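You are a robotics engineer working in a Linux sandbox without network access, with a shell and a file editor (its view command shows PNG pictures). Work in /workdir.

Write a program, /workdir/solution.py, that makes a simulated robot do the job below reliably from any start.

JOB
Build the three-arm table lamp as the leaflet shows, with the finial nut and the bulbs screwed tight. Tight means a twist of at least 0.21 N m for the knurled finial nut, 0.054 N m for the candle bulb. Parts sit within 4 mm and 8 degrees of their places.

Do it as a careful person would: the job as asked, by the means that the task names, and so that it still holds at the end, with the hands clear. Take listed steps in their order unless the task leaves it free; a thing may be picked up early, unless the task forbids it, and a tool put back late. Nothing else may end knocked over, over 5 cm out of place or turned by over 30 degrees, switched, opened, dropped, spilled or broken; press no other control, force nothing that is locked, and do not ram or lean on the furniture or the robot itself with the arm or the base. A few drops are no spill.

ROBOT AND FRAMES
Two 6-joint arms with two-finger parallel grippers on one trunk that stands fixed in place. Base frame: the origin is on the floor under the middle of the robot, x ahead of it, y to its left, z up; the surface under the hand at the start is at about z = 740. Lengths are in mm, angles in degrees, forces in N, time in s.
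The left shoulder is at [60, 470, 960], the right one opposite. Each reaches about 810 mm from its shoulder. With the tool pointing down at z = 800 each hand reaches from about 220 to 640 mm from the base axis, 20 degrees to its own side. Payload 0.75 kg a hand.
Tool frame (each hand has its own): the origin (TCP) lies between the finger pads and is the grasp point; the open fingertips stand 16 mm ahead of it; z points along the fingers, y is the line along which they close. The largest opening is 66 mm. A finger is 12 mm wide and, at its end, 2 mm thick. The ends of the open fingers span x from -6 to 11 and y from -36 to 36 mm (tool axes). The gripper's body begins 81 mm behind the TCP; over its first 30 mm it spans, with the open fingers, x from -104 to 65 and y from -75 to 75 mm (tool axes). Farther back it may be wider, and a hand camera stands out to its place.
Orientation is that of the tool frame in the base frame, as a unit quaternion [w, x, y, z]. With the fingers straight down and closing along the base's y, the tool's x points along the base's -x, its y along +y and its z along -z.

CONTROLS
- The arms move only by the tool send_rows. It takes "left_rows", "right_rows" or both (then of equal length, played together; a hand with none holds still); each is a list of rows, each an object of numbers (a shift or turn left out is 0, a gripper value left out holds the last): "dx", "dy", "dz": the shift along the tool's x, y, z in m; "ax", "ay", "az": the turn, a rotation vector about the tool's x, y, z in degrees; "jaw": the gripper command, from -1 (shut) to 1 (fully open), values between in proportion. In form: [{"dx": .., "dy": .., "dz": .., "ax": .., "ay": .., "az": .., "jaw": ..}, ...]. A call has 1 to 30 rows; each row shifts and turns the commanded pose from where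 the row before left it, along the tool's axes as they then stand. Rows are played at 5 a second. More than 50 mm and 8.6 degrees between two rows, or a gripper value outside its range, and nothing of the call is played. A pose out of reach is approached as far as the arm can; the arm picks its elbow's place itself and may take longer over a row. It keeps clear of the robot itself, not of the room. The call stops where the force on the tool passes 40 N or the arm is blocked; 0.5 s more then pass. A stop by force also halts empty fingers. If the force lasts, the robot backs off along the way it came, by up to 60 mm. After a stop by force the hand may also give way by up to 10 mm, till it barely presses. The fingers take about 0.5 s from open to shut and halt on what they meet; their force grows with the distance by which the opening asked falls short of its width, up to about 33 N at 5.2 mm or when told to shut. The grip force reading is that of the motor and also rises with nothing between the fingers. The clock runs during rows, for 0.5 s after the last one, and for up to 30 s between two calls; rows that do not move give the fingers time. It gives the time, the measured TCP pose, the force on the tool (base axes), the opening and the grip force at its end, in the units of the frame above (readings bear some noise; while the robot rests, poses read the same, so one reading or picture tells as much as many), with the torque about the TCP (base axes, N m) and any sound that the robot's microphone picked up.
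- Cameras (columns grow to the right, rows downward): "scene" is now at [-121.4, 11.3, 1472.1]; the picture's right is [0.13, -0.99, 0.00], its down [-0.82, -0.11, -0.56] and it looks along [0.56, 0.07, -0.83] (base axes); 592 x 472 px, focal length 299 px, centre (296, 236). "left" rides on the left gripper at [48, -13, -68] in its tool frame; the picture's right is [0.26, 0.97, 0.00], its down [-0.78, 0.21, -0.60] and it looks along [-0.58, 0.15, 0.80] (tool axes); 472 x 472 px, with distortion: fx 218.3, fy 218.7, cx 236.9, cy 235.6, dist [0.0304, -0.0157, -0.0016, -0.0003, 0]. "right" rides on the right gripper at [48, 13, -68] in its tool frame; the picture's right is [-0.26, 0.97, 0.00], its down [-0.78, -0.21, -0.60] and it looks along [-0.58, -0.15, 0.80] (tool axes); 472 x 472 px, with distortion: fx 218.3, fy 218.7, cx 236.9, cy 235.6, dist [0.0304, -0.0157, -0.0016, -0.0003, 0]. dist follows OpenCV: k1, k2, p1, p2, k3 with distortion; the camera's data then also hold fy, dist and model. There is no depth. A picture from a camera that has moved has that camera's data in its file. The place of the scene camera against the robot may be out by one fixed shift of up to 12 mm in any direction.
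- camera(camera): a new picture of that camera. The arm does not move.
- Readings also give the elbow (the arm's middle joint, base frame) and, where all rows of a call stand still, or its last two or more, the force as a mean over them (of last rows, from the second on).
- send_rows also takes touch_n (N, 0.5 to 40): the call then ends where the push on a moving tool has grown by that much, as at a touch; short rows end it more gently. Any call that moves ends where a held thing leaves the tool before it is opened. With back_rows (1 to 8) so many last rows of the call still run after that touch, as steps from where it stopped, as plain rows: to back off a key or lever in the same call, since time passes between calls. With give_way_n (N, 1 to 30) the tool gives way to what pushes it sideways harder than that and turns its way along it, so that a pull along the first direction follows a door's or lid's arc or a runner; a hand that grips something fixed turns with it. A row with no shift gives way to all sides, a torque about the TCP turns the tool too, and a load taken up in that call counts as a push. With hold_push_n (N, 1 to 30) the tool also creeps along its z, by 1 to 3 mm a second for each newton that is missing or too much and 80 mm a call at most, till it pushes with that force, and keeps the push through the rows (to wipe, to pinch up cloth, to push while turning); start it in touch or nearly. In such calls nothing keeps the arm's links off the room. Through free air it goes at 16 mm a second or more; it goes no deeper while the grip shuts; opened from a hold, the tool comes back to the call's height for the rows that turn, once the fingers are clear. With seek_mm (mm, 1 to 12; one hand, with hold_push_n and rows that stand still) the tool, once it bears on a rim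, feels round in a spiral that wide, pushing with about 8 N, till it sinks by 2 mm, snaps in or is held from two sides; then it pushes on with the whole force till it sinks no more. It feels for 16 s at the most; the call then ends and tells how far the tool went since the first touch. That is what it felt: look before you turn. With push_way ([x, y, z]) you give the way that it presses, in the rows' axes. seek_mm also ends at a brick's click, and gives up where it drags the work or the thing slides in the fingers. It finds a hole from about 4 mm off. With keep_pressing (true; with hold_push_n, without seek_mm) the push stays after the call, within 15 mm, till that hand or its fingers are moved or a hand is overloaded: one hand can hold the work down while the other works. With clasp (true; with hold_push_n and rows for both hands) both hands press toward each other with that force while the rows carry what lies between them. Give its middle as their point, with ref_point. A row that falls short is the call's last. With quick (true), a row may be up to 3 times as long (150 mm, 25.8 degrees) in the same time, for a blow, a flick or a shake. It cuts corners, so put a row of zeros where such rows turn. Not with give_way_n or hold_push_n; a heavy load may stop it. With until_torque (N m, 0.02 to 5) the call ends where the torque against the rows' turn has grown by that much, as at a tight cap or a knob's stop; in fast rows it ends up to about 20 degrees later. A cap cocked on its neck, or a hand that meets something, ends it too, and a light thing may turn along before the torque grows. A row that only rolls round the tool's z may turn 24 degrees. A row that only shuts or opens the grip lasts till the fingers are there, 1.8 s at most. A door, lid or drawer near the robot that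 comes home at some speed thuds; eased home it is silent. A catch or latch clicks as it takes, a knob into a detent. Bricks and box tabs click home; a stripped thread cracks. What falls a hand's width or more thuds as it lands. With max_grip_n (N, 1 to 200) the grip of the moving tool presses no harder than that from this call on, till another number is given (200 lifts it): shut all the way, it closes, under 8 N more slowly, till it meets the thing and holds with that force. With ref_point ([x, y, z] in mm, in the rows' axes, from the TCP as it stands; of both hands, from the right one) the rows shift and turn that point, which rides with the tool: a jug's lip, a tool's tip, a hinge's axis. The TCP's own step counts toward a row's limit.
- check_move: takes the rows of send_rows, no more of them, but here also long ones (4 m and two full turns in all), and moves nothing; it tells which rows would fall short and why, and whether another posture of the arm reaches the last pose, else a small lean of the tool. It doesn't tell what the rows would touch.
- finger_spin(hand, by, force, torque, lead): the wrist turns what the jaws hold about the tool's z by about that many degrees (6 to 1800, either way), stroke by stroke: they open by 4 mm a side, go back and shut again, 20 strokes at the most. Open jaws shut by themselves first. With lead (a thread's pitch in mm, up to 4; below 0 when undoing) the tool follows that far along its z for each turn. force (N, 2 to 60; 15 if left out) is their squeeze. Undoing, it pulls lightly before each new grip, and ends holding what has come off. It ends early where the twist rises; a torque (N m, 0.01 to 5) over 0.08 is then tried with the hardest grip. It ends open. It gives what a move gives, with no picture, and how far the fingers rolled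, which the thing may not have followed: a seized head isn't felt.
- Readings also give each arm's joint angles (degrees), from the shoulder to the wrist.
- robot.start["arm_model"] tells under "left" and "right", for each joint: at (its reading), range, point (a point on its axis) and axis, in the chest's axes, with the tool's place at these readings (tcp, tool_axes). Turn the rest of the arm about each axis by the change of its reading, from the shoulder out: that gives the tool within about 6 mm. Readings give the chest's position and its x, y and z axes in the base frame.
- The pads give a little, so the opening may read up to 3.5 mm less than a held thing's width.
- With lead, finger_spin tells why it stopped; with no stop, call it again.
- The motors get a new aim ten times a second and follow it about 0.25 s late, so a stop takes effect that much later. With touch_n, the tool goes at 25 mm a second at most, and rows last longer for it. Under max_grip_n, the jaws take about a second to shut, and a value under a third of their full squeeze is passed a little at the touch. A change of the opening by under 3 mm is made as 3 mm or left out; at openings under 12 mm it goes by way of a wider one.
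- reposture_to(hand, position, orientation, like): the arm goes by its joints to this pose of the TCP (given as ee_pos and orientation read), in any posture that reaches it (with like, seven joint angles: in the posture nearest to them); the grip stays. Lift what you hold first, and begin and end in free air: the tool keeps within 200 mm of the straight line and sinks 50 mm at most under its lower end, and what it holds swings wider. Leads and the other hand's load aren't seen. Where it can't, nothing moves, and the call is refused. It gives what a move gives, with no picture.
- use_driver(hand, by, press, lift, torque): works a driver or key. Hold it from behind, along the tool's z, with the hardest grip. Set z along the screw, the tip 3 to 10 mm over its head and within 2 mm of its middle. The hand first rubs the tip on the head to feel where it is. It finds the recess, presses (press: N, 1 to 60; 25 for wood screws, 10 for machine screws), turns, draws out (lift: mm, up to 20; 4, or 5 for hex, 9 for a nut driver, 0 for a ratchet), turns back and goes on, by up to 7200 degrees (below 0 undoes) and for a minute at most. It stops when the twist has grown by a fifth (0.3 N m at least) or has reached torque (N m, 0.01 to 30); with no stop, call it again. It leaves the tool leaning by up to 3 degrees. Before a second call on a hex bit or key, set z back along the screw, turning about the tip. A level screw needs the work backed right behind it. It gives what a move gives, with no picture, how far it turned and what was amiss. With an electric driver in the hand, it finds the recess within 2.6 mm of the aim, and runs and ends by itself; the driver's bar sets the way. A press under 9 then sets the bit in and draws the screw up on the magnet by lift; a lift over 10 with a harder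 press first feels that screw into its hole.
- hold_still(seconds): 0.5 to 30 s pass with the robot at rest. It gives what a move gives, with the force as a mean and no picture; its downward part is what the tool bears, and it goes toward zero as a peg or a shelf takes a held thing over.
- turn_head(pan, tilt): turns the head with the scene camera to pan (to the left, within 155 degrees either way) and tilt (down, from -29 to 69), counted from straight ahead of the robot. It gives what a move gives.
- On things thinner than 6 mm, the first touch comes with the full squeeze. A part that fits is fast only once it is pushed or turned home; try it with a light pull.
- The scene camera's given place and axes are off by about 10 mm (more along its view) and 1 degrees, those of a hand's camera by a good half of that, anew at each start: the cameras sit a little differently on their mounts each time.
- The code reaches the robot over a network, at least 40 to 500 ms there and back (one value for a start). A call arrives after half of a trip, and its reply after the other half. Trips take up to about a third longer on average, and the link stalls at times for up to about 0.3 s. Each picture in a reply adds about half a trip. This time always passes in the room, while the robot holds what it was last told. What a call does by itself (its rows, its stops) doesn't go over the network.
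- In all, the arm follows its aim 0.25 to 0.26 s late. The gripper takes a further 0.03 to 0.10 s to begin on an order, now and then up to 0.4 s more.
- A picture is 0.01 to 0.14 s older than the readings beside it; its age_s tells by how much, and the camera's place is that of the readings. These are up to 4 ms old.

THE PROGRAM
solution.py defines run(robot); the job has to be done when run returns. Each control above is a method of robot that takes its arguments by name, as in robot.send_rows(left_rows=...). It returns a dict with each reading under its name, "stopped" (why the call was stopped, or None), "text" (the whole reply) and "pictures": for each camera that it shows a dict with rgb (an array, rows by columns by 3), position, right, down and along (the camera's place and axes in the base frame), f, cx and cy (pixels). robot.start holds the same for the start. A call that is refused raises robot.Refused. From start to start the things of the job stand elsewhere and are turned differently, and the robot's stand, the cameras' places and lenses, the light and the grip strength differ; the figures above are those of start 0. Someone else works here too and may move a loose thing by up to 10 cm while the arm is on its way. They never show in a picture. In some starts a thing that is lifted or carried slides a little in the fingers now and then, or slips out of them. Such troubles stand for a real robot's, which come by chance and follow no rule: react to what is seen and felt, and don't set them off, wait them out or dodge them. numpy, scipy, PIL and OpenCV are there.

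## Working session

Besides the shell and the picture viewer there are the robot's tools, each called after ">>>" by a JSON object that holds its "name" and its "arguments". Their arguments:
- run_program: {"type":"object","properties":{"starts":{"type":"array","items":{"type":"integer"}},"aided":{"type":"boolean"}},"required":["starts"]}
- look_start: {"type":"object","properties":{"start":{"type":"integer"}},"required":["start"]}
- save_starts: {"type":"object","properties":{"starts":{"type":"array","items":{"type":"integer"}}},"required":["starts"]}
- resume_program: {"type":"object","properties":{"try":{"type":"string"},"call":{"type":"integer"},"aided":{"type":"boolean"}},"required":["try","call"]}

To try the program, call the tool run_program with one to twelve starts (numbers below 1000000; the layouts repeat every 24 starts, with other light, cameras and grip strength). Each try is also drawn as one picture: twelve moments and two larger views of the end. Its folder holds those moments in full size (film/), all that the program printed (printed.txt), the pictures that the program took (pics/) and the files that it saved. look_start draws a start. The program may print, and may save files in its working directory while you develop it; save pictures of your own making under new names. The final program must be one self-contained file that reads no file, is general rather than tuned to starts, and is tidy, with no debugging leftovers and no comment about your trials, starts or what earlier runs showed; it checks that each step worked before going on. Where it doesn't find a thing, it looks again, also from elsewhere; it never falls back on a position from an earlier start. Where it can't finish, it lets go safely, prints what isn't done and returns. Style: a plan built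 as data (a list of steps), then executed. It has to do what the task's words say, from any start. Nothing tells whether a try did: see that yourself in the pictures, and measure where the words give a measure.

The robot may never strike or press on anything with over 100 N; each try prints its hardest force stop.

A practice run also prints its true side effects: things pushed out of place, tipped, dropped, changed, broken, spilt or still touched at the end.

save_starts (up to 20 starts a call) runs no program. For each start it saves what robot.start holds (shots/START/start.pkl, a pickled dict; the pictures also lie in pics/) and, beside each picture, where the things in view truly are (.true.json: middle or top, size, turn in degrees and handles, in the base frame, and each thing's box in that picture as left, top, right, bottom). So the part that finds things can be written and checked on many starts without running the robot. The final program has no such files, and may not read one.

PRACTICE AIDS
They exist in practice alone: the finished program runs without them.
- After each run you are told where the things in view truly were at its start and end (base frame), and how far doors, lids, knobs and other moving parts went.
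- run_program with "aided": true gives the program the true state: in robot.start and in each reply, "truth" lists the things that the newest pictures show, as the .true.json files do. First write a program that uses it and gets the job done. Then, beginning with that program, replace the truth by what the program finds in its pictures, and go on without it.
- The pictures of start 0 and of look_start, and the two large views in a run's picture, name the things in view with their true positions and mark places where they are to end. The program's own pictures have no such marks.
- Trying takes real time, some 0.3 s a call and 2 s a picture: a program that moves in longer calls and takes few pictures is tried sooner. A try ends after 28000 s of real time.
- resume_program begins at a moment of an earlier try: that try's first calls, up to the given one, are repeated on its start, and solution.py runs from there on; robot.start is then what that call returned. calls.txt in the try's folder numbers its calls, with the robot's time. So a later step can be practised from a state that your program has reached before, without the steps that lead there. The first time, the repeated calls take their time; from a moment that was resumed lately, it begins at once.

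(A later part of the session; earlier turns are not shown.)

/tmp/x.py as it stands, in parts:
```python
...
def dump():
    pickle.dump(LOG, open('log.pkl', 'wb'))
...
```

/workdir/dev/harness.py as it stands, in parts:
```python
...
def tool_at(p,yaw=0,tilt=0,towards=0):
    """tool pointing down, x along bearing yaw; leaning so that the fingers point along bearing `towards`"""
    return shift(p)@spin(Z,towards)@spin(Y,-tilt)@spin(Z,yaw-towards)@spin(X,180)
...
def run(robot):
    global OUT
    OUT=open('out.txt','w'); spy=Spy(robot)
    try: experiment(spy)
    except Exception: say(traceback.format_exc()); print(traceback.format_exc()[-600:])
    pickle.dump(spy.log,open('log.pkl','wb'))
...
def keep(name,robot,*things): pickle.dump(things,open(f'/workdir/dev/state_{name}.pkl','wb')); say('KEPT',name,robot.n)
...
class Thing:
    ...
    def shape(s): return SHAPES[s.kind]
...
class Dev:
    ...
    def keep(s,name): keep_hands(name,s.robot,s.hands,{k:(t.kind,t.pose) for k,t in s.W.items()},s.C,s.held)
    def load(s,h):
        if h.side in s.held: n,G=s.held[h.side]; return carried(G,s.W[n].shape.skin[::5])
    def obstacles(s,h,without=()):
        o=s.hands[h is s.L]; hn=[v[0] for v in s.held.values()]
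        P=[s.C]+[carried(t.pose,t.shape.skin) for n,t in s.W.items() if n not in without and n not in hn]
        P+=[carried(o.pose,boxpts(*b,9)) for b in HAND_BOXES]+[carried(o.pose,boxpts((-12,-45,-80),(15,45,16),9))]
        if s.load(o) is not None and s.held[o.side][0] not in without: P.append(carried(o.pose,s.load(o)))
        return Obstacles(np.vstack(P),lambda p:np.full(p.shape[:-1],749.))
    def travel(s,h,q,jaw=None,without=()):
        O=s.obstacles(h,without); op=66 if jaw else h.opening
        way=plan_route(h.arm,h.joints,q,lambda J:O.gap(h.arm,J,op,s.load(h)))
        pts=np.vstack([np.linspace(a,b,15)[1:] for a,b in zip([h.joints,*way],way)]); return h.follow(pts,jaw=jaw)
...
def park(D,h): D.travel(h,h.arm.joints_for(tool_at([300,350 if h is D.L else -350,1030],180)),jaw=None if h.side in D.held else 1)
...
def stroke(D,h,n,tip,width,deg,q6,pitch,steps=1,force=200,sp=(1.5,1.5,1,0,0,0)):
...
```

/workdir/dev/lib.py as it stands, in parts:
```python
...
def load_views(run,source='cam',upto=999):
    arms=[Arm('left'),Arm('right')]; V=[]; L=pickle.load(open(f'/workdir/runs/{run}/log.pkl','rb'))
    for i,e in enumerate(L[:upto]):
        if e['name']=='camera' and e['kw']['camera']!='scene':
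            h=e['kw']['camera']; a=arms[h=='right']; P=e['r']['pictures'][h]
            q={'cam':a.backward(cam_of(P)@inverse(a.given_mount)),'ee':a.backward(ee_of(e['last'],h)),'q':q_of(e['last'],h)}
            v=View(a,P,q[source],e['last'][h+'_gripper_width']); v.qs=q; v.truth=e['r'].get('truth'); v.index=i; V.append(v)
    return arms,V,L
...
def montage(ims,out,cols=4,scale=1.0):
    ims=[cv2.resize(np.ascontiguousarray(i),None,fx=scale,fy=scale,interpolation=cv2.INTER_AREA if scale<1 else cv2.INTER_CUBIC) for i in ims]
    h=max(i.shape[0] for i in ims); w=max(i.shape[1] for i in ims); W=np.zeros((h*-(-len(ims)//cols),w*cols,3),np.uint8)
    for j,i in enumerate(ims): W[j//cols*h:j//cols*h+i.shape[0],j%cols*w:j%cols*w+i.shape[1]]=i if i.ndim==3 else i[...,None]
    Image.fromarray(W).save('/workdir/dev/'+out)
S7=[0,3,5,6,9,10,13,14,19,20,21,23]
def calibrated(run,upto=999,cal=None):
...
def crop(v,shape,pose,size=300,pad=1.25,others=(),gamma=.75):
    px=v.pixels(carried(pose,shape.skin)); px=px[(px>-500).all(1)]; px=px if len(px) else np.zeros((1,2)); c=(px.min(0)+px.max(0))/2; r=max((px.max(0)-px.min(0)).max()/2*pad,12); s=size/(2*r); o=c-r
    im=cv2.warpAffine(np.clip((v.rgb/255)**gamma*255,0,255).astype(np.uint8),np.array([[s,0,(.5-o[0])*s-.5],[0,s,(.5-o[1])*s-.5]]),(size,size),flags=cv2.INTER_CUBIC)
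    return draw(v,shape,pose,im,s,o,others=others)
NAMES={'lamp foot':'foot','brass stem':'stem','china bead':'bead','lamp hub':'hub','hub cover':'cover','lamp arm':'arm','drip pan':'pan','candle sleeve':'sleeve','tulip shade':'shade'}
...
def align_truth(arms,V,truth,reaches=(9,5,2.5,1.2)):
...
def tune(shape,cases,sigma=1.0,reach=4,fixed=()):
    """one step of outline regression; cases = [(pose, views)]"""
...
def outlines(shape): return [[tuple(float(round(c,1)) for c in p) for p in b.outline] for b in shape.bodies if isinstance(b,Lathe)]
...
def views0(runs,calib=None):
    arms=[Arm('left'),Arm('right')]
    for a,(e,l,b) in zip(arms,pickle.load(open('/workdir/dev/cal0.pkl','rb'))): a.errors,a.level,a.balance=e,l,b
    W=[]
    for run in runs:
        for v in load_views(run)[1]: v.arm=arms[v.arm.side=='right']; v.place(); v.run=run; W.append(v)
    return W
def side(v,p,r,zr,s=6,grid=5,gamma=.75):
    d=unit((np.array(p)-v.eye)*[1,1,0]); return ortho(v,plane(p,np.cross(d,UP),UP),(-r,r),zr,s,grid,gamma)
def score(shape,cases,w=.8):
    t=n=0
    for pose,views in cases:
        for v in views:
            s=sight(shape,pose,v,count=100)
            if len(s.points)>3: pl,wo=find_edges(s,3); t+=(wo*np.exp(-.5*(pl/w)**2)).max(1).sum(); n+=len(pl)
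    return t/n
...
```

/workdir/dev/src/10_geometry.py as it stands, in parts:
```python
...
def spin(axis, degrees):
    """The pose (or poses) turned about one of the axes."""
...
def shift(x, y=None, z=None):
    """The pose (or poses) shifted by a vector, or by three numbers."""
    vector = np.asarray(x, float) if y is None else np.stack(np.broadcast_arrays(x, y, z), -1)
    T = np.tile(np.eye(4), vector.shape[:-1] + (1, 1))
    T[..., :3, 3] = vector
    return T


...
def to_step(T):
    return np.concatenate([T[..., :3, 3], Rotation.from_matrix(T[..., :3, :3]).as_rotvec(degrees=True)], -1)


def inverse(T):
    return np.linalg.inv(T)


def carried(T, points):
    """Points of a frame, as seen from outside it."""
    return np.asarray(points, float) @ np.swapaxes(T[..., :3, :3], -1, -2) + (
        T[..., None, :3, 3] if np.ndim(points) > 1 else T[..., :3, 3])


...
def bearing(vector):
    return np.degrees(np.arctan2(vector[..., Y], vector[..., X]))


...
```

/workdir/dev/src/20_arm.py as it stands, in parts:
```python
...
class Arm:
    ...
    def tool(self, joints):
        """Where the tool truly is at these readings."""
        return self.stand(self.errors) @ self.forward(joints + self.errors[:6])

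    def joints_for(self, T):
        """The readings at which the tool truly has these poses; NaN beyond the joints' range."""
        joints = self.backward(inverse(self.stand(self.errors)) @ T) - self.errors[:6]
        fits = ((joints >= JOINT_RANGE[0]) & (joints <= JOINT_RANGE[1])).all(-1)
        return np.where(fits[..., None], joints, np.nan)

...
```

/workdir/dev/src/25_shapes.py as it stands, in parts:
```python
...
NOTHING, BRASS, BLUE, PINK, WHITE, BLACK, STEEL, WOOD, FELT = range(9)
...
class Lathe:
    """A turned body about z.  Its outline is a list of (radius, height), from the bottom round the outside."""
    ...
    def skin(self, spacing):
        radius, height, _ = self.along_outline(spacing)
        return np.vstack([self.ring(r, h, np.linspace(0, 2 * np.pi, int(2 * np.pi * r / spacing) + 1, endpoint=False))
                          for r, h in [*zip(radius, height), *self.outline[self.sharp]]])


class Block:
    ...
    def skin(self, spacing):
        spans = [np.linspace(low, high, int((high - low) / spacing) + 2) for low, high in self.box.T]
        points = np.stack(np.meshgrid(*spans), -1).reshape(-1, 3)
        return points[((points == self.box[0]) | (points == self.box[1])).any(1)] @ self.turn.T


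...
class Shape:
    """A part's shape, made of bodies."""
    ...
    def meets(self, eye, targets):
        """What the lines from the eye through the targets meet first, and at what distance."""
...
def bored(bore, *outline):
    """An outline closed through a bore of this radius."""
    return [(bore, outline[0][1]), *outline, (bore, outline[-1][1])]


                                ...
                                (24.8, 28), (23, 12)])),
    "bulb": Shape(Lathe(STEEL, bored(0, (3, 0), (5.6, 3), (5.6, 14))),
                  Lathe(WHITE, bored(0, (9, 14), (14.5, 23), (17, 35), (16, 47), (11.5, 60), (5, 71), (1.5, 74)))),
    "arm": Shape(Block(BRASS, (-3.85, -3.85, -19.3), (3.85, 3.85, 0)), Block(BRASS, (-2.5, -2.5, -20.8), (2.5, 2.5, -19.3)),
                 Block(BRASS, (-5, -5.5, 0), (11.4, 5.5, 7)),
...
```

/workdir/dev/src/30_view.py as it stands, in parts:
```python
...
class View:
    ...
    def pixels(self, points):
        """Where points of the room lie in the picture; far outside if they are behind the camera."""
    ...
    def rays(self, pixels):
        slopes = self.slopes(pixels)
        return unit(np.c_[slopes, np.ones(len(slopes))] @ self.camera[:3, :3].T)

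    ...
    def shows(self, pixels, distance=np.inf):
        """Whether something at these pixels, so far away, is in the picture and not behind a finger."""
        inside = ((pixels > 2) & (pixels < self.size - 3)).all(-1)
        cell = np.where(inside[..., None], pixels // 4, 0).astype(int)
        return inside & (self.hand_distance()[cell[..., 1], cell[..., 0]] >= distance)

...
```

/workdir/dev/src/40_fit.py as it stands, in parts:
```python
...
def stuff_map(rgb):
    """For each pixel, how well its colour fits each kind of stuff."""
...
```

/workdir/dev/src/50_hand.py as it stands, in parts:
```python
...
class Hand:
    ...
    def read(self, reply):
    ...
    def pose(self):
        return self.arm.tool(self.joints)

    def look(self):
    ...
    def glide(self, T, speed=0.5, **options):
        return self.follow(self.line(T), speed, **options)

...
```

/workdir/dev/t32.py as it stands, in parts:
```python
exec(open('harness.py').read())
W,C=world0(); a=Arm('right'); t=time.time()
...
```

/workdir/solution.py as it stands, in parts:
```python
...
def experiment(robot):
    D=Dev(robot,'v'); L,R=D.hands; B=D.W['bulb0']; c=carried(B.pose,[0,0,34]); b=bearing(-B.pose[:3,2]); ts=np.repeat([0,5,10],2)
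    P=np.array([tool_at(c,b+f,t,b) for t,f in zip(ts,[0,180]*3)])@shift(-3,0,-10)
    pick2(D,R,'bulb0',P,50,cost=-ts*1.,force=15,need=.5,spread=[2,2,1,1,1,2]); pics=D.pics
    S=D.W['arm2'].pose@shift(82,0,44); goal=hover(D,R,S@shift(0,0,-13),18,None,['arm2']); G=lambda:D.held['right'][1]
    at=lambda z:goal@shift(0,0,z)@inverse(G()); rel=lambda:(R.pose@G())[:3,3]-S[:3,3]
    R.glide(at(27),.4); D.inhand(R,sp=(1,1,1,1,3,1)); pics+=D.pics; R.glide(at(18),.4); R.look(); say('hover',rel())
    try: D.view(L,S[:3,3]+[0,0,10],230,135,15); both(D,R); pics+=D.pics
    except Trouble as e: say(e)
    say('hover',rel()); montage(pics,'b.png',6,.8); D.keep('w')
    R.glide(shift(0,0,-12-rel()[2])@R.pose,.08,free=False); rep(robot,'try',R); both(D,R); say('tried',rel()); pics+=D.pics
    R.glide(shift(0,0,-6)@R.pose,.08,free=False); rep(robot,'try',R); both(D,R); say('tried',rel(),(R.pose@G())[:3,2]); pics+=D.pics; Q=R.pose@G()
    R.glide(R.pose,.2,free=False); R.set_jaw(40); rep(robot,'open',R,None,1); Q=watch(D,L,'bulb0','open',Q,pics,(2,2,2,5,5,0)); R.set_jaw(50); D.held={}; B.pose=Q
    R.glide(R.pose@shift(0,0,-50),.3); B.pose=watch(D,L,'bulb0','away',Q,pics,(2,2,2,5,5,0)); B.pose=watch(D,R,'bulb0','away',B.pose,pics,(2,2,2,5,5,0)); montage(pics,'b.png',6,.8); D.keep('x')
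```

```bash
cd /workdir/dev; python - <<'E'
exec(open('harness.py').read())
OUT=sys.stdout
class R: start=pickle.load(open('/workdir/shots/0/start.pkl','rb'))
D=Dev(R,'v'); h=D.R; B=D.W['bulb0']; c=carried(B.pose,[0,0,34]); b=bearing(-B.pose[:3,2]); ts=np.repeat([0,5,10],2)
P=np.array([tool_at(c,b+f,t,b) for t,f in zip(ts,[0,180]*3)])@shift(-3,0,-10); O=D.obstacles(h,['bulb0'])
for w in (50,44,42):
    J=h.arm.joints_for(P[1::2]); print(w,O.gap(h.arm,J,w))
E
```

```text
50 [-2.02 -2.08 -2.05]
44 [0.56 0.38 0.2 ]
42 [1.48 1.18 0.79]
```

```bash
cd /workdir; sed -i "s/'bulb0',P,50,cost=-ts\*1.,force=15,need=.5/'bulb0',P,43,cost=-ts*1.,force=15,need=.2/" solution.py; grep -c "P,43" solution.py
```

```text
1
```

>>> {"name": "resume_program", "arguments": {"try": "036_start0", "call": 525, "aided": true}}

```text
start 0: the program ran to its end; ended at 1308 s after 39 calls; force stops 0; side effects: none; picture: runs/038_start0/film.png
truly, at the start (base frame, mm): lamp foot middle [513.0, -50.0, 829.0], turned -90.0 degrees; brass stem middle [365.0, -169.0, 767.0], turned 66.0 degrees; china bead middle [400.0, 21.0, 764.0], turned -114.0 degrees; lamp hub middle [423.0, 100.0, 762.0], turned -90.0 degrees; hub cover middle [373.0, -42.0, 756.0], turned -90.0 degrees; lamp arm middle [383.0, -262.0, 800.0], turned -90.0 degrees; drip pan middle [329.0, 180.0, 755.0], turned 77.0 degrees; candle sleeve middle [541.0, 77.0, 763.0], turned 12.0 degrees; tulip shade middle [408.0, 246.0, 783.0], turned 79.0 degrees; lamp arm middle [478.0, -262.0, 800.0], turned -90.0 degrees; drip pan middle [488.0, 188.0, 755.0], turned -90.0 degrees; candle sleeve middle [488.0, 91.0, 763.0], turned 56.0 degrees; tulip shade middle [380.0, 382.0, 774.0], turned -44.0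 degrees; lamp arm middle [573.0, -262.0, 800.0], turned -90.0 degrees; drip pan middle [583.0, 188.0, 755.0], turned -90.0 degrees; candle sleeve middle [543.0, -159.0, 763.0], turned -45.0 degrees
truly, at the end (base frame, mm): lamp foot middle [430.0, -108.0, 829.0], turned -95.0 degrees; brass stem middle [430.0, -108.0, 803.0], turned 158.0 degrees; china bead middle [430.0, -108.0, 836.0], turned 156.0 degrees; lamp hub middle [430.0, -108.0, 864.0], turned 59.0 degrees; hub cover middle [430.0, -108.0, 892.0], turned -94.0 degrees; drip pan middle [486.0, -26.0, 895.0], turned -150.0 degrees; candle sleeve middle [541.0, 77.0, 763.0], turned 12.0 degrees; tulip shade middle [408.0, 246.0, 783.0], turned 79.0 degrees; lamp arm middle [366.0, -106.0, 883.0], turned 179.0 degrees; drip pan middle [488.0, 188.0, 755.0], turned -90.0 degrees; candle sleeve middle [487.0, -25.0, 907.0], turned 69.0 degrees; tulip shade middle [380.0, 382.0, 774.0], turned -44.0 degrees; lamp arm middle [461.0, -164.0, 883.0], turned -61.0 degrees; drip pan middle [583.0, 188.0, 755.0], turned -90.0 degrees; candle sleeve middle [543.0, -159.0, 763.0], turned -45.0 degrees; tulip shade middle [551.0, 294.0, 783.0], turned 59.0 degrees
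```

```bash
cd /workdir; sed 's/ err  / /; s/None {}//; s/  */ /g' runs/038_start0/out.txt | cut -c1-190 | grep -v '^ e ' | head -70
```

```text
chose (np.float64(14.210700226302919), np.int64(5), np.float64(0.6365861892700195)) [ 14.38 32.6 101.4 4.23 39.78 0.88]
bulb0 fit [-0.76 0.02 0.05] 0.48043416437567754
14 shut 1259.3 at [ 491.34 -340.91 773.98] err [-0.3 0.87 -1.01 -0.05 -0.17 0.55] F [ 0.9 -0.2 4.5] M [0.04 0.11 0. ] w 31.2 16.5 
15 lifted 1263.9 at [ 491.76 -342.7 815.58] err [ 0.11 -0.92 -4.42 -0.28 -0.02 0.03] F [-0.8 1.3 -3.9] M [ 0.07 -0.14 0.01] w 31.2 16.8 
bulb0 in hand [ 0.38 0.69 -0.12 -0.05 1.54 0.54] 0.39741306742577065 at [-30.18 -0.8 13.99]
chose (np.float64(2.7043179207192187), np.int64(15), np.float64(12.0)) [ 7.46 32.43 100.69 94.2 79.53 47.55]
bulb0 in hand [ 0.15 0.2 0.13 -0.1 1.25 -0.37] 0.3803797200809682 at [-29.72 -0.39 14.77]
hover [-0.49 2.09 4.73]
chose (np.float64(6.083189523577819), np.int64(55), np.float64(12.0)) [ 69.38 29.87 78.1 -63.1 26.6 44.5 ]
bulb0 in hand [-0. -0.06 0.15 0.03 -0.13 0.1 ] 0.2625543862316719 at [-29.75 -0.5 14.85]
hover [-0.63 1.45 3.73]
KEPT w 25
26 try 1288.9 at [ 478.8 -201.9 947.35] F [0.2 1. 5.6] M [-0.06 0.03 -0.01] w 31.2 15.8 
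bulb0 in hand [ 0.01 -0.02 -0.4 0.06 0.59 0.35] 0.25775906946348376 at [-29.59 -0.73 14.75]
tried [-0.38 3.71 -6.44]
29 try 1293.4 at [ 479.48 -202.22 947.11] F [-3.2 -0.7 7. ] M [-0.08 0.04 -0.03] w 31.2 14.9 
bulb0 in hand [ 0.27 -0.18 -0.41 -0.02 1.63 -0.23] 0.2733586624110009 at [-28.89 -0.78 15.18]
tried [ 0.23 2.81 -6.89] [ 0. -0.04 1. ]
34 open 1299.3 at [ 480.33 -203.12 945.24] F [-1.1 -1.2 0.6] M [ 0.14 -0.02 0.06] w 40.3 0.0 
 seen open [ 479.95 -195.89 917.04] tilt 0.4 0.25
 seen away [ 481.59 -196.87 917.6 ] tilt 2.4 0.24
 seen away [ 483.33 -196.91 918.9 ] tilt 4.9 0.32
KEPT x 39
```

View /workdir/dev/b.png

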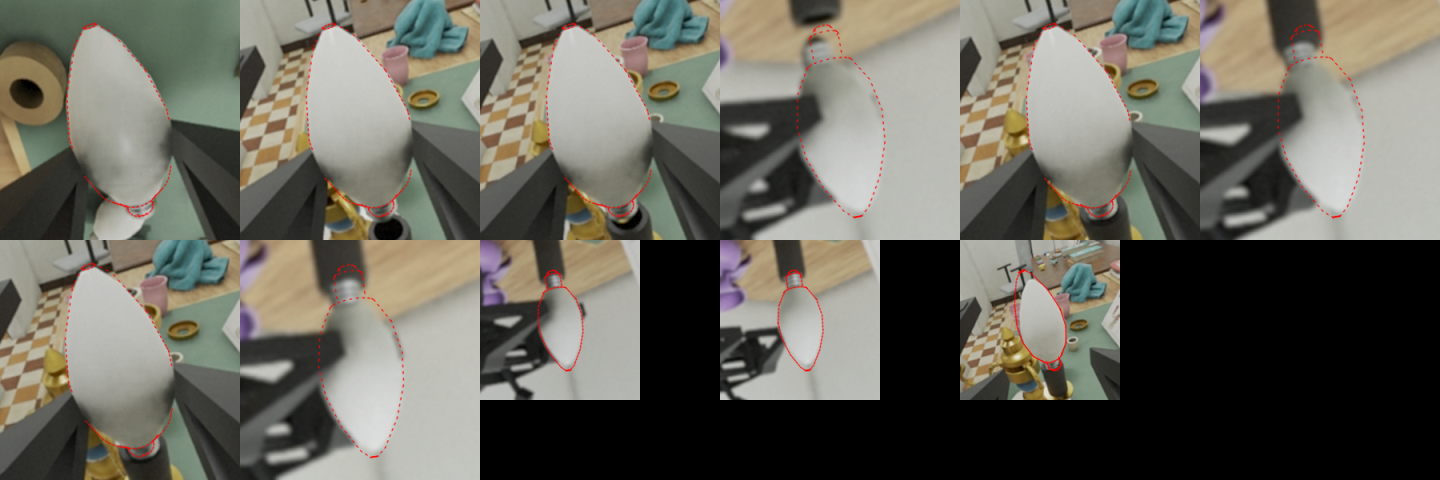

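```bash
cd /workdir/dev; cat > t41.py <<'E'
exec(open('harness.py').read())
V=views0(['036_start0','038_start0']); W=pickle.load(open('state_v.pkl','rb'))[1]; Dw,Ww,_,held=pickle.load(open('state_w.pkl','rb')); Wx=pickle.load(open('state_x.pkl','rb'))[1]
a=[v for v in V if v.run[:3]=='036']; b=[v for v in V if v.run[:3]=='038']; print([(v.index,v.arm.side[0]) for v in b])
g=lambda *ii:[v for v in b if v.index in ii]
G=held['right'][1]
cases=[(W['bulb0'][1],a[-3:]+b[:3]),(g(24)[0].tool@G,g(24,25)),(g(27)[0].tool@G,g(27,28)),(Wx['bulb0'][1]@shift(0,0,0),g(38,39))]
S=Shape(Lathe(STEEL,bored(0,(2.5,3),(5.5,5.5),(5.5,14))),Lathe(WHITE,bored(0,(8,14),(13.5,22),(16.3,30),(16.8,38),(15,48),(10.5,60),(5,70),(1.5,73))))
for it in range(5):
    cases=[(fit(S,T,Vs,np.array([2,2,2,3,3,3.]),reaches=(6,3,1.5)).pose,Vs) for T,Vs in cases]; S=tune(S,cases,1.,4 if it<2 else 2.5); print(round(score(S,cases),3))
print(outlines(S)); print([(T[:3,3],T[:3,2]) for T,_ in cases])
montage([crop(v,S,T,250) for T,Vs in cases for v in Vs],'a.png',6)
E
python t41.py
```

```text
[(2, 'r'), (4, 'r'), (7, 'r'), (10, 'r'), (12, 'r'), (14, 'r'), (16, 'r'), (19, 'r'), (21, 'r'), (23, 'l'), (24, 'r'), (25, 'l'), (27, 'r'), (28, 'l'), (30, 'r'), (31, 'l'), (34, 'r'), (35, 'l'), (38, 'l'), (39, 'r')]
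0.437
0.505
0.55
0.554
0.554
[[(0.0, 2.3), (3.2, 2.3), (5.6, 5.6), (5.6, 13.9), (0.0, 13.9)], [(-0.0, 16.1), (8.8, 16.1), (11.9, 22.4), (15.7, 30.5), (16.9, 38.6), (15.9, 47.8), (11.5, 59.8), (5.6, 69.2), (1.8, 72.5), (-0.0, 72.5)]]
[(array([ 521.72, -333.06,  771.39]), array([-0.95, -0.27, -0.16])), (array([ 478.67, -200.56,  927.61]), array([0.01, 0.15, 0.99])), (array([ 478.97, -197.45,  917.22]), array([0.  , 0.12, 0.99])), (array([ 480.27, -194.97,  914.97]), array([ 0.01, -0.03,  1.  ]))]
```

View /workdir/dev/a.png

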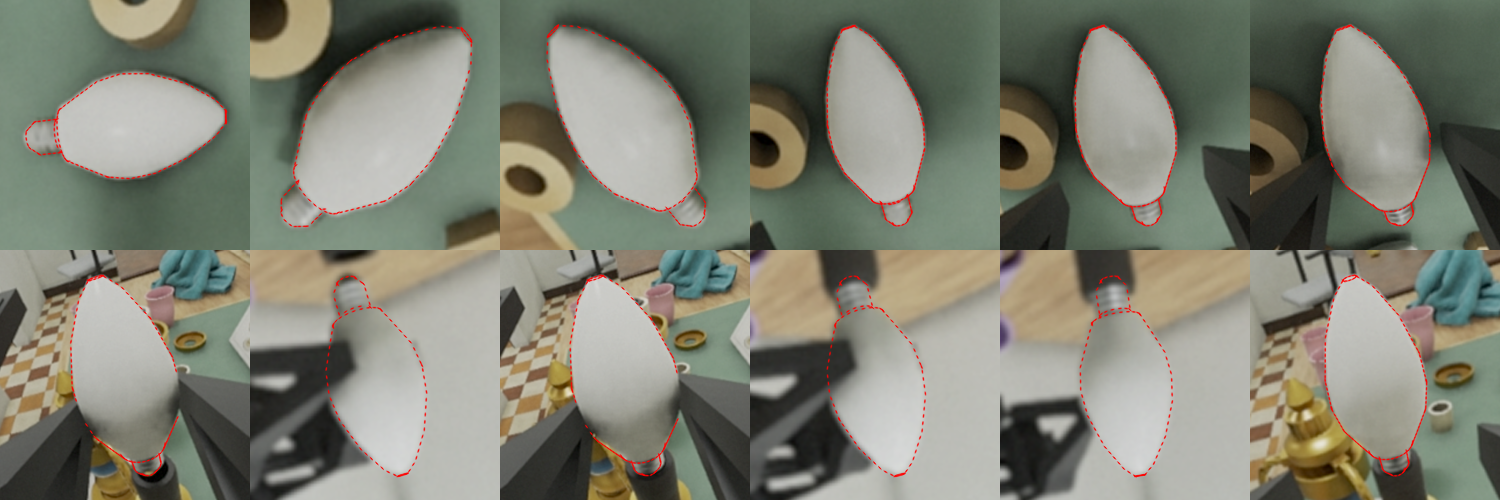

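```bash
cd /workdir; python - <<'E'
s=open('dev/src/25_shapes.py').read()
a=s.index('    "bulb": Shape'); b=s.index('    "arm": Shape')
s=s[:a]+'''    "bulb": Shape(Lathe(STEEL, bored(0, (3.2, 0), (5.6, 3.3), (5.6, 13.8))),
                  Lathe(WHITE, bored(0, (8.8, 13.8), (15.7, 28.2), (16.9, 36.3), (15.9, 45.5), (11.5, 57.5), (5.6, 66.9),
                                     (1.8, 70.2)))),
'''+s[b:]
open('dev/src/25_shapes.py','w').write(s)
E
cat > solution.py <<'E'
exec(open('/workdir/dev/harness.py').read())
def experiment(robot):
    D=Dev(robot,'x'); L,R=D.hands; B=D.W['bulb0']; B.pose=shift(480.3,-195.2,917.3); park(D,L)
    P=np.array([tool_at(B.pose[:3,3]+[0,0,31+16.3+50],y)@shift(-3,0,0) for y in range(0,360,10)]); J=R.arm.joints_for(P); i=np.nanargmin(np.abs(J[:,5]+140))
    D.travel(R,J[i],jaw=1); V=[R.look()]; R.glide(shift(0,0,-25)@P[i]); V.append(R.look()); B.pose=fit(B.shape,B.pose,V,np.array([2,2,1,0,0,0.])).pose; R.glide(shift(0,0,-47)@P[i],jaw=45/33-1)
    for k in range(2): stroke(D,R,'bulb0',31,45,280,-140,2.6,2,12)
    D.keep('y')
    for k in range(3): stroke(D,R,'bulb0',31,45,280,-140,2.6,7,12)
    stroke(D,R,'bulb0',31,45,120,-140,2.6,4,200); R.look(); stroke(D,R,'bulb0',31,45,10,-140,2.6,1,12)
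E
```

```text
(no output)
```

>>> {"name": "resume_program", "arguments": {"try": "038_start0", "call": 564, "aided": true}}

```text
start 0: the program ran to its end; ended at 1596 s after 112 calls; force stops 0; side effects: none; picture: runs/039_start0/film.png
truly, at the start (base frame, mm): lamp foot middle [513.0, -50.0, 829.0], turned -90.0 degrees; brass stem middle [365.0, -169.0, 767.0], turned 66.0 degrees; china bead middle [400.0, 21.0, 764.0], turned -114.0 degrees; lamp hub middle [423.0, 100.0, 762.0], turned -90.0 degrees; hub cover middle [373.0, -42.0, 756.0], turned -90.0 degrees; lamp arm middle [383.0, -262.0, 800.0], turned -90.0 degrees; drip pan middle [329.0, 180.0, 755.0], turned 77.0 degrees; candle sleeve middle [541.0, 77.0, 763.0], turned 12.0 degrees; tulip shade middle [408.0, 246.0, 783.0], turned 79.0 degrees; lamp arm middle [478.0, -262.0, 800.0], turned -90.0 degrees; drip pan middle [488.0, 188.0, 755.0], turned -90.0 degrees; candle sleeve middle [488.0, 91.0, 763.0], turned 56.0 degrees; tulip shade middle [380.0, 382.0, 774.0], turned -44.0 degrees; lamp arm middle [573.0, -262.0, 800.0], turned -90.0 degrees; drip pan middle [583.0, 188.0, 755.0], turned -90.0 degrees; candle sleeve middle [543.0, -159.0, 763.0], turned -45.0 degrees
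truly, at the end (base frame, mm): lamp foot middle [432.0, -112.0, 829.0], turned -97.0 degrees; brass stem middle [432.0, -111.0, 803.0], turned 157.0 degrees; china bead middle [432.0, -111.0, 836.0], turned 155.0 degrees; lamp hub middle [432.0, -112.0, 864.0], turned 57.0 degrees; hub cover middle [432.0, -112.0, 892.0], turned -96.0 degrees; lamp arm middle [470.0, -59.0, 883.0], turned 53.0 degrees; drip pan middle [491.0, -32.0, 895.0], turned -152.0 degrees; candle sleeve middle [541.0, 77.0, 763.0], turned 12.0 degrees; tulip shade middle [408.0, 246.0, 783.0], turned 79.0 degrees; lamp arm middle [368.0, -108.0, 883.0], turned 177.0 degrees; drip pan middle [488.0, 188.0, 755.0], turned -90.0 degrees; candle sleeve middle [492.0, -31.0, 907.0], turned 67.0 degrees; tulip shade middle [380.0, 382.0, 774.0], turned -44.0 degrees; lamp arm middle [462.0, -169.0, 883.0], turned -63.0 degrees; drip pan middle [583.0, 188.0, 755.0], turned -90.0 degrees; candle sleeve middle [543.0, -159.0, 763.0], turned -45.0 degrees
```

```bash
cd /workdir; python - <<'E'
import re
t=open('runs/039_start0/out.txt').read()
t=re.sub(r"\n   lag"," lag",t); t=re.sub(r"\n   truth [^\n]*","",t); t=t.replace(" err  "," ").replace("None {}",""); t=re.sub(r" +"," ",t); t=re.sub(r"turned [\d.]* at","t",t)
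print(t[:9000])
E
```

```text
 seen [ 479.84 -195.88 916.72] 0.55 hand off [ 0.5 -1.34 0.55]
11 shut 1336.5 at [ 476.76 -196. 965.28] F [6.4 3.1 0.5] M [-0.18 0.15 -0.04] w 31.7 9.8 
14 t [ 482.02 -194.27 964.08] F [-1.6 -0.8 0.6] M [-0.07 0.08 0.05] w 31.7 10.5 lag 0.44 0.78
17 t [ 479. -198.62 963. ] F [2.6 1.4 0.6] M [ 0.05 -0.17 -0.03] w 31.7 10.2 lag 0.24 0.62
 seen [ 479.69 -196.67 914.51] 0.62 hand off [ 0.02 0.12 -1.09]
23 shut 1372.7 at [ 477.32 -196.57 961.58] F [7.3 3.4 0.3] M [-0.11 0.1 0. ] w 31.7 9.2 
26 t [ 480.95 -195.22 960.44] F [-2.1 -1.9 -0.3] M [-0.04 0.02 0.03] w 31.7 10.1 lag 0.64 0.85
29 t [ 478.54 -199.06 959.35] F [11.2 6.4 -0.6] M [0.01 0.15 0.02] w 31.7 10.1 lag 0.45 0.78
KEPT y 30
 seen [ 479.21 -197.03 912.48] 0.59 hand off [-0.98 0.6 1.39]
35 shut 1408.8 at [ 476.21 -196.83 961.65] F [3.5 2.9 0.6] M [-0.18 0.01 -0.01] w 31.7 9.4 
37 t [ 477.24 -195.08 961.71] F [-3.3 -1.7 0.1] M [-0.1 0.08 0.02] w 31.7 9.5 lag 0.49 0.8
39 t [ 479.13 -194.32 961.21] F [-2.7 -2. -0.5] M [-0.07 0.01 0.02] w 31.7 9.6 lag 0.61 0.91
41 t [ 481.69 -194.33 960.86] F [-4.9 -2.3 0.5] M [-0.11 0.2 0.05] w 31.7 9.9 lag 0.58 0.99
43 t [ 482.35 -195.87 960.62] F [ 7. 4.6 -0.2] M [ 0.06 -0.05 0.01] w 31.7 9.8 lag 0.36 0.75
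45 t [ 481.93 -197.59 960.57] F [3.4 2.4 0.9] M [ 0.11 -0.04 -0.01] w 31.7 10.0 lag 0.27 0.7
47 t [ 480.5 -199.17 959.98] F [8.4 5.3 0.1] M [0.01 0.13 0.01] w 31.7 10.2 lag 0.44 0.77
49 t [ 478.77 -199.41 959.64] F [10.4 5.5 -0.1] M [-0.12 0.16 0.03] w 31.7 10.4 lag 0.51 1.01
 seen [ 479.91 -196.91 910.22] 0.63 hand off [0.78 0.55 0.82]
55 shut 1459.1 at [ 476.81 -196.58 958.4 ] F [3.7 3.5 0.6] M [-0.07 0.01 0.01] w 31.7 9.6 
57 t [ 477.4 -194.79 958.17] F [-7.3 -4.8 0.1] M [ 0.04 -0.11 0.04] w 31.7 9.7 lag 0.43 0.71
59 t [ 478.75 -194.06 958.01] F [-7. -5.6 -0.2] M [ 0.07 -0.04 0.01] w 31.7 9.4 lag 0.68 0.86
61 t [ 480.61 -194.48 957.8 ] F [-4.4 -3.2 -0.3] M [-0.01 -0.05 0.05] w 31.7 9.9 lag 0.29 0.59
63 t [ 481.64 -195.86 957.16] F [-9. -5.1 -0.3] M [ 0.04 -0.15 0.03] w 31.7 9.7 lag 0.42 0.75
65 t [ 481.61 -197.85 956.89] F [ 7.5 5.2 -0.6] M [-0.1 0.04 0.05] w 31.7 9.5 lag 0.5 0.82
67 t [ 480.27 -199.49 956.37] F [8.3 4.7 0.1] M [0.03 0.02 0.09] w 31.7 9.7 lag 0.76 1.14
69 t [ 478.05 -199.1 957.18] F [ 3.3 2.5 -1.1] M [-0.05 -0.03 0.17] w 31.7 9.5 lag 1.16 1.47
 seen [ 478.81 -197.61 908.37] 0.66 hand off [ 1.21 -0.26 0.58]
75 shut 1510.0 at [ 478.61 -197.54 956.26] F [8.1 5.8 1.4] M [-0.09 0.12 -0.01] w 31.7 9.3 
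77 t [ 478.82 -197.78 956.79] F [-1.3 -1.3 0.6] M [ 0. -0.02 0.2 ] w 31.7 9.6 lag 1.68 1.94
79 t [ 478.02 -196.75 956.71] F [-4. -2.6 1.4] M [ 0.1 -0.1 0.17] w 31.7 9.9 lag 1.68 1.9
81 t [ 478.42 -196.99 956.21] F [6.5 3.2 0.3] M [-0.14 0.19 0.15] w 31.7 10.0 lag 1.21 1.55
83 t [ 477.61 -197.83 957.07] F [4.4 2.5 0.5] M [-0.15 0.13 0.15] w 31.7 9.8 lag 1.32 1.69
85 t [ 478.6 -198.52 956.57] F [ 6. 2.4 -0.6] M [-0.07 0.12 0.2 ] w 31.7 9.4 lag 1.7 2.01
87 t [ 479.05 -200.54 957.45] F [-2. -2.2 -0.4] M [ 0.04 -0.1 0.21] w 31.7 10.2 lag 1.49 1.89
89 t [ 477.94 -196.94 956.63] F [-4.2 -2.4 1.2] M [-0.09 0. 0.15] w 31.7 9.7 lag 1.33 1.79
 seen [ 477.75 -198.17 908.06] 0.64 hand off [0.01 0.94 1.74]
95 shut 1559.6 at [ 476.34 -197.87 955.53] F [8.6 5.3 0.7] M [-0.03 0.15 0.03] w 31.2 33.1 
97 t [ 477.18 -200.51 955.99] F [-4.3 -5.3 0.5] M [ 0.18 -0.08 0.41] w 31.0 33.2 lag 2.49 2.78
99 t [ 488.23 -217.45 957.42] F [-2.4 -2.1 -0.5] M [ 0.05 -0.16 0.01] w 0.0 25.8 stopped in row 9 (right hand): the held thing left the tool; the commanded pose is now the measured one {} lag 0.0 0.31
101 t [ 488.88 -220.95 955.04] F [-3.3 -8.2 0.4] M [ 0.14 -0.06 0.05] w 0.0 25.2 lag 0.65 1.0
103 t [ 487.44 -219.79 952. ] F [ 4.7 -3.8 3.6] M [0.04 0.1 0.02] w 0.0 25.6 lag 0.6 0.78
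 seen [ 479.23 -200.53 908.11] 0.57 hand off [-0.73 -3.12 -2.17]
109 shut 1589.2 at [ 473.6 -200.38 952.61] F [7.8 5.7 1.2] M [-0.19 0.16 0.01] w 31.7 9.9 
111 t [ 473.79 -199.52 952.61] F [1.5 0.7 2.9] M [-0.17 0.1 0.17] w 31.7 10.1 lag 1.51 1.82
```

```bash
cd /workdir
cd dev; python - <<'E'
from lib import *
ims=[]
for s in S7:
    arms,V,L=load_views(f'007_start{s}',upto=38)
    Lv=[v for v in V if v.arm.side=='left']; Rv=[v for v in V if v.arm.side=='right']
    ims+=[Lv[1].rgb,Rv[5].rgb]
montage(ims,'a.png',6,.65)
E
```

```text
(no output)
```

View /workdir/dev/a.png

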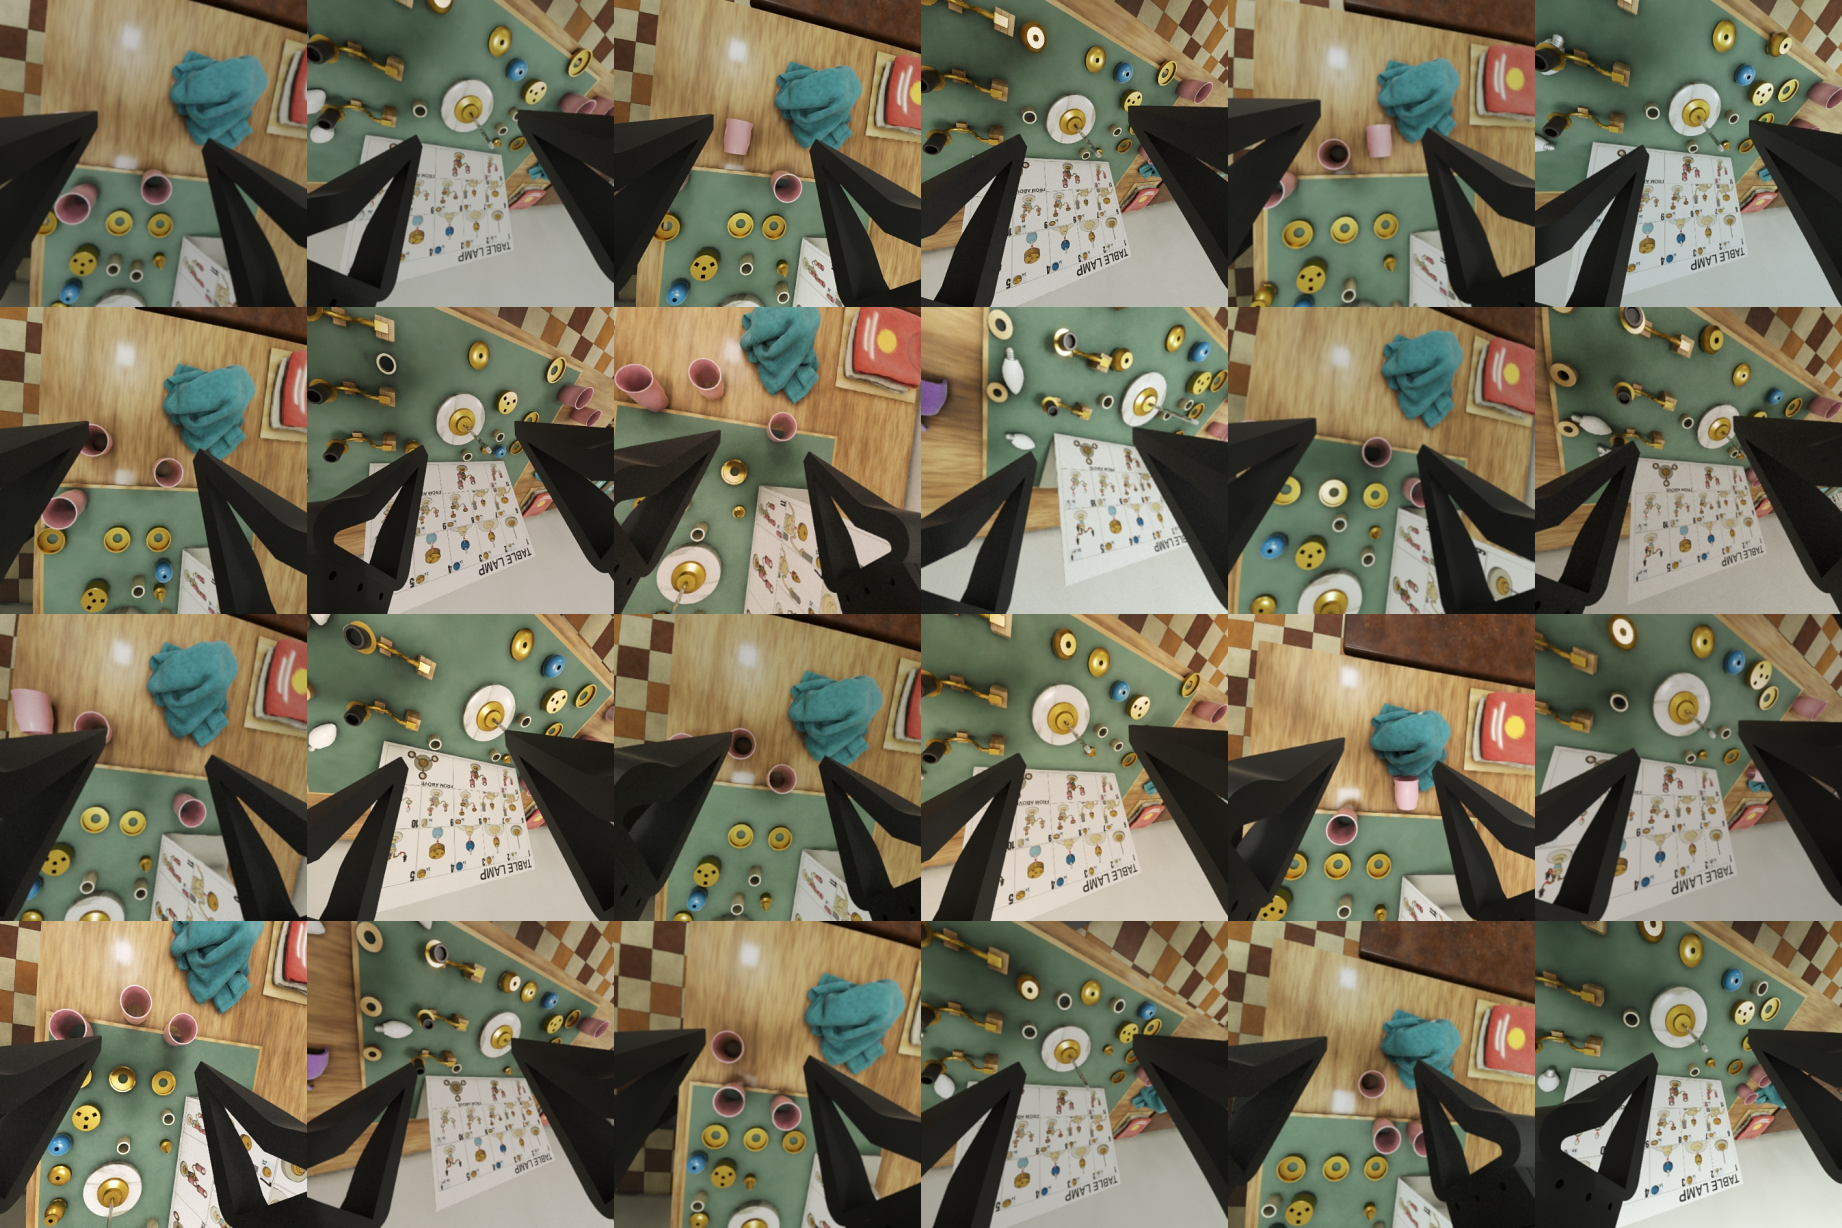

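```bash
cd /workdir/dev; cat > t42.py <<'E'
exec(open('harness.py').read())
SAM={}; LV={}
for s in S7:
    arms,V,L,P=calibrated(f'007_start{s}',38); truth=json.load(open(glob.glob(f'/workdir/shots/{s}/pics/*scene*.true.json')[0]))
    e=align_truth(arms,V,truth); LV[s]=arms[0].level; print(s,len(e),e.std(0),to_step(arms[0].level),[a.balance.round(2) for a in arms])
    T=[]
    for t in truth['things']:
        k=NAMES[t['name']]
        if t['tilt']>3: continue
        T.append(Thing(k,shift(*t['centre'][:2],t['foot_top_z'][0]) if k!='arm' else shift(t['centre'][0],t['centre'][1]+46,795)@spin(Z,-90)))
    for v in V:
        hsv=cv2.cvtColor(cv2.GaussianBlur(v.colour,(0,0),.6)/255,cv2.COLOR_RGB2HSV)
        for t in T:
            if t.kind=='arm': continue
            p=carried(t.pose,t.shape.skin[::11]); px=v.pixels(p); ok=v.shows(px)
            if ok.sum()<10: continue
            px=px[ok]; eye=carried(inverse(t.pose),v.eye); st=np.array([t.shape.meets(eye,carried(inverse(t.pose),v.eye+v.rays(px+d)*300))[0] for d in ([0,0],[1.5,0],[-1.5,0],[0,1.5],[0,-1.5])])
            ok=(st==st[0]).all(0)&(st[0]>0); c=hsv[px[ok,1].round().astype(int),px[ok,0].round().astype(int)]
            for k in set(st[0][ok]): SAM.setdefault((t.kind,int(k)),[]).append(c[st[0][ok]==k])
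        ar=[t.pose[:3,3] for t in T if t.kind=='arm']
        for name,pts in(('felt',np.array(ar)*[1,1,0]+[45,-20,749]),('table',np.array([[x,ar[0][1]+y,740] for x in(350,400,450) for y in (-300,-260,750,800)])),('post',np.array(ar)+[0,0,-25])):
            px=v.pixels(pts); px=px[v.shows(px)]; SAM.setdefault((name,0),[]).append(hsv[px[:,1].round().astype(int),px[:,0].round().astype(int)])
SAM={k:np.vstack(v) for k,v in SAM.items()}; pickle.dump((SAM,LV),open('sam.pkl','wb'))
E
python t42.py; cat > t43.py <<'E'
from lib import *
SAM,_=pickle.load(open('sam.pkl','rb')); ims=[]
for k,c in SAM.items():
    rgb=cv2.cvtColor(c[None],cv2.COLOR_HSV2RGB)*255; f=stuff_map(rgb)[0].mean(0)/255; print(k,len(c),f[1:])
    h=(c[:,0]+60)%360; a=np.histogram2d(c[:,1],h,bins=(100,180),range=((0,1),(0,360)))[0][::-1]; b=np.histogram2d(c[:,1],c[:,2],bins=(100,60),range=((0,1),(0,1.8)))[0][::-1]
    im=np.hstack([a/a.max(),np.ones((100,1)),b/b.max()])**.35; im=cv2.resize((im*255).astype(np.uint8),None,fx=2,fy=2,interpolation=cv2.INTER_NEAREST); im=np.dstack([im]*3)
    for x in range(0,360,60): im[:,x]=(0,90,0)
    for y in range(0,200,40): im[y]=(0,90,0)
    cv2.putText(im,str(k),(170,20),0,.55,(255,80,80)); ims.append(im)
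montage(ims,'a.png',3)
E
python t43.py
```

```text
0 10 [0.21 0.38 0.46] [-7.96  2.04 -0.16 -0.15 -0.03 -1.29] [array([1.  , 0.98, 0.95], dtype=float32), array([1.11, 1.09, 1.07], dtype=float32)]
3 10 [0.23 0.22 0.28] [-6.32  1.43  0.3   0.06  0.31 -0.4 ] [array([1.  , 0.99, 1.01], dtype=float32), array([1.02, 1.03, 1.05], dtype=float32)]
5 10 [0.26 0.37 0.37] [-11.82  -0.96   1.11   0.02   0.29  -0.07] [array([1.07, 1.05, 1.05], dtype=float32), array([1.06, 1.02, 1.  ], dtype=float32)]
6 10 [0.26 0.29 0.29] [-6.06 -0.38  0.65 -0.05  0.34 -0.26] [array([1.01, 1.01, 1.01], dtype=float32), array([1.05, 1.09, 1.12], dtype=float32)]
9 10 [0.11 0.14 0.29] [-1.09  0.68 -0.12  0.07  0.25  0.15] [array([0.92, 0.99, 1.02], dtype=float32), array([0.91, 0.9 , 0.89], dtype=float32)]
10 10 [0.15 0.11 0.29] [-0.88 -2.05  1.38 -0.03 -0.06  0.03] [array([0.98, 0.96, 0.96], dtype=float32), array([1.06, 1.08, 1.12], dtype=float32)]
13 10 [0.31 0.29 0.33] [-0.59 -0.24  0.48 -0.2   0.05 -0.06] [array([0.98, 0.98, 0.96], dtype=float32), array([0.93, 0.96, 0.99], dtype=float32)]
14 10 [0.13 0.08 0.33] [ 4.1   0.78 -0.3  -0.05 -0.18 -0.35] [array([0.97, 0.98, 1.  ], dtype=float32), array([0.87, 0.94, 0.99], dtype=float32)]
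19 10 [0.31 0.38 0.34] [-2.31 -2.38  0.02 -0.01  0.35 -0.21] [array([0.92, 0.94, 0.93], dtype=float32), array([1.14, 1.17, 1.19], dtype=float32)]
20 10 [0.11 0.21 0.28] [ 2.6   0.61 -1.24  0.03 -0.43  0.07] [array([0.95, 0.97, 0.96], dtype=float32), array([1.09, 1.12, 1.14], dtype=float32)]
21 10 [0.17 0.35 0.38] [-3.3   1.08 -1.04 -0.1   0.02 -0.59] [array([1.03, 1.04, 1.06], dtype=float32), array([1.08, 1.09, 1.13], dtype=float32)]
23 10 [0.06 0.18 0.42] [ 3.23 -2.2   0.02 -0.06 -0.05  0.16] [array([0.92, 0.91, 0.9 ], dtype=float32), array([1.  , 0.99, 0.99], dtype=float32)]
('pan', 1) 52939 [0.83 0.   0.   0.09 0.   0.1  0.27 0.  ]
('shade', 3) 55026 [0.   0.   0.75 0.12 0.01 0.55 0.02 0.  ]
('felt', 0) 546 [0.05 0.   0.   0.05 0.03 0.33 0.02 0.88]
('table', 0) 1051 [0.   0.   0.02 0.21 0.01 0.3  0.87 0.  ]
('post', 0) 523 [0.11 0.   0.   0.06 0.   0.07 0.89 0.  ]
('foot', 4) 73661 [0.09 0.   0.   0.96 0.02 0.98 0.02 0.  ]
('bead', 2) 11348 [0.   0.94 0.   0.05 0.   0.17 0.   0.  ]
('hub', 1) 23602 [0.84 0.   0.   0.17 0.   0.19 0.08 0.  ]
('cover', 1) 11642 [0.91 0.   0.   0.06 0.   0.07 0.32 0.  ]
('sleeve', 4) 34738 [0.1  0.   0.   0.82 0.01 0.87 0.07 0.  ]
('foot', 1) 39937 [0.88 0.   0.   0.11 0.   0.11 0.42 0.  ]
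('foot', 6) 6015 [0.18 0.   0.   0.66 0.   0.69 0.24 0.06]
('stem', 1) 16366 [0.89 0.   0.   0.05 0.   0.05 0.41 0.  ]
```

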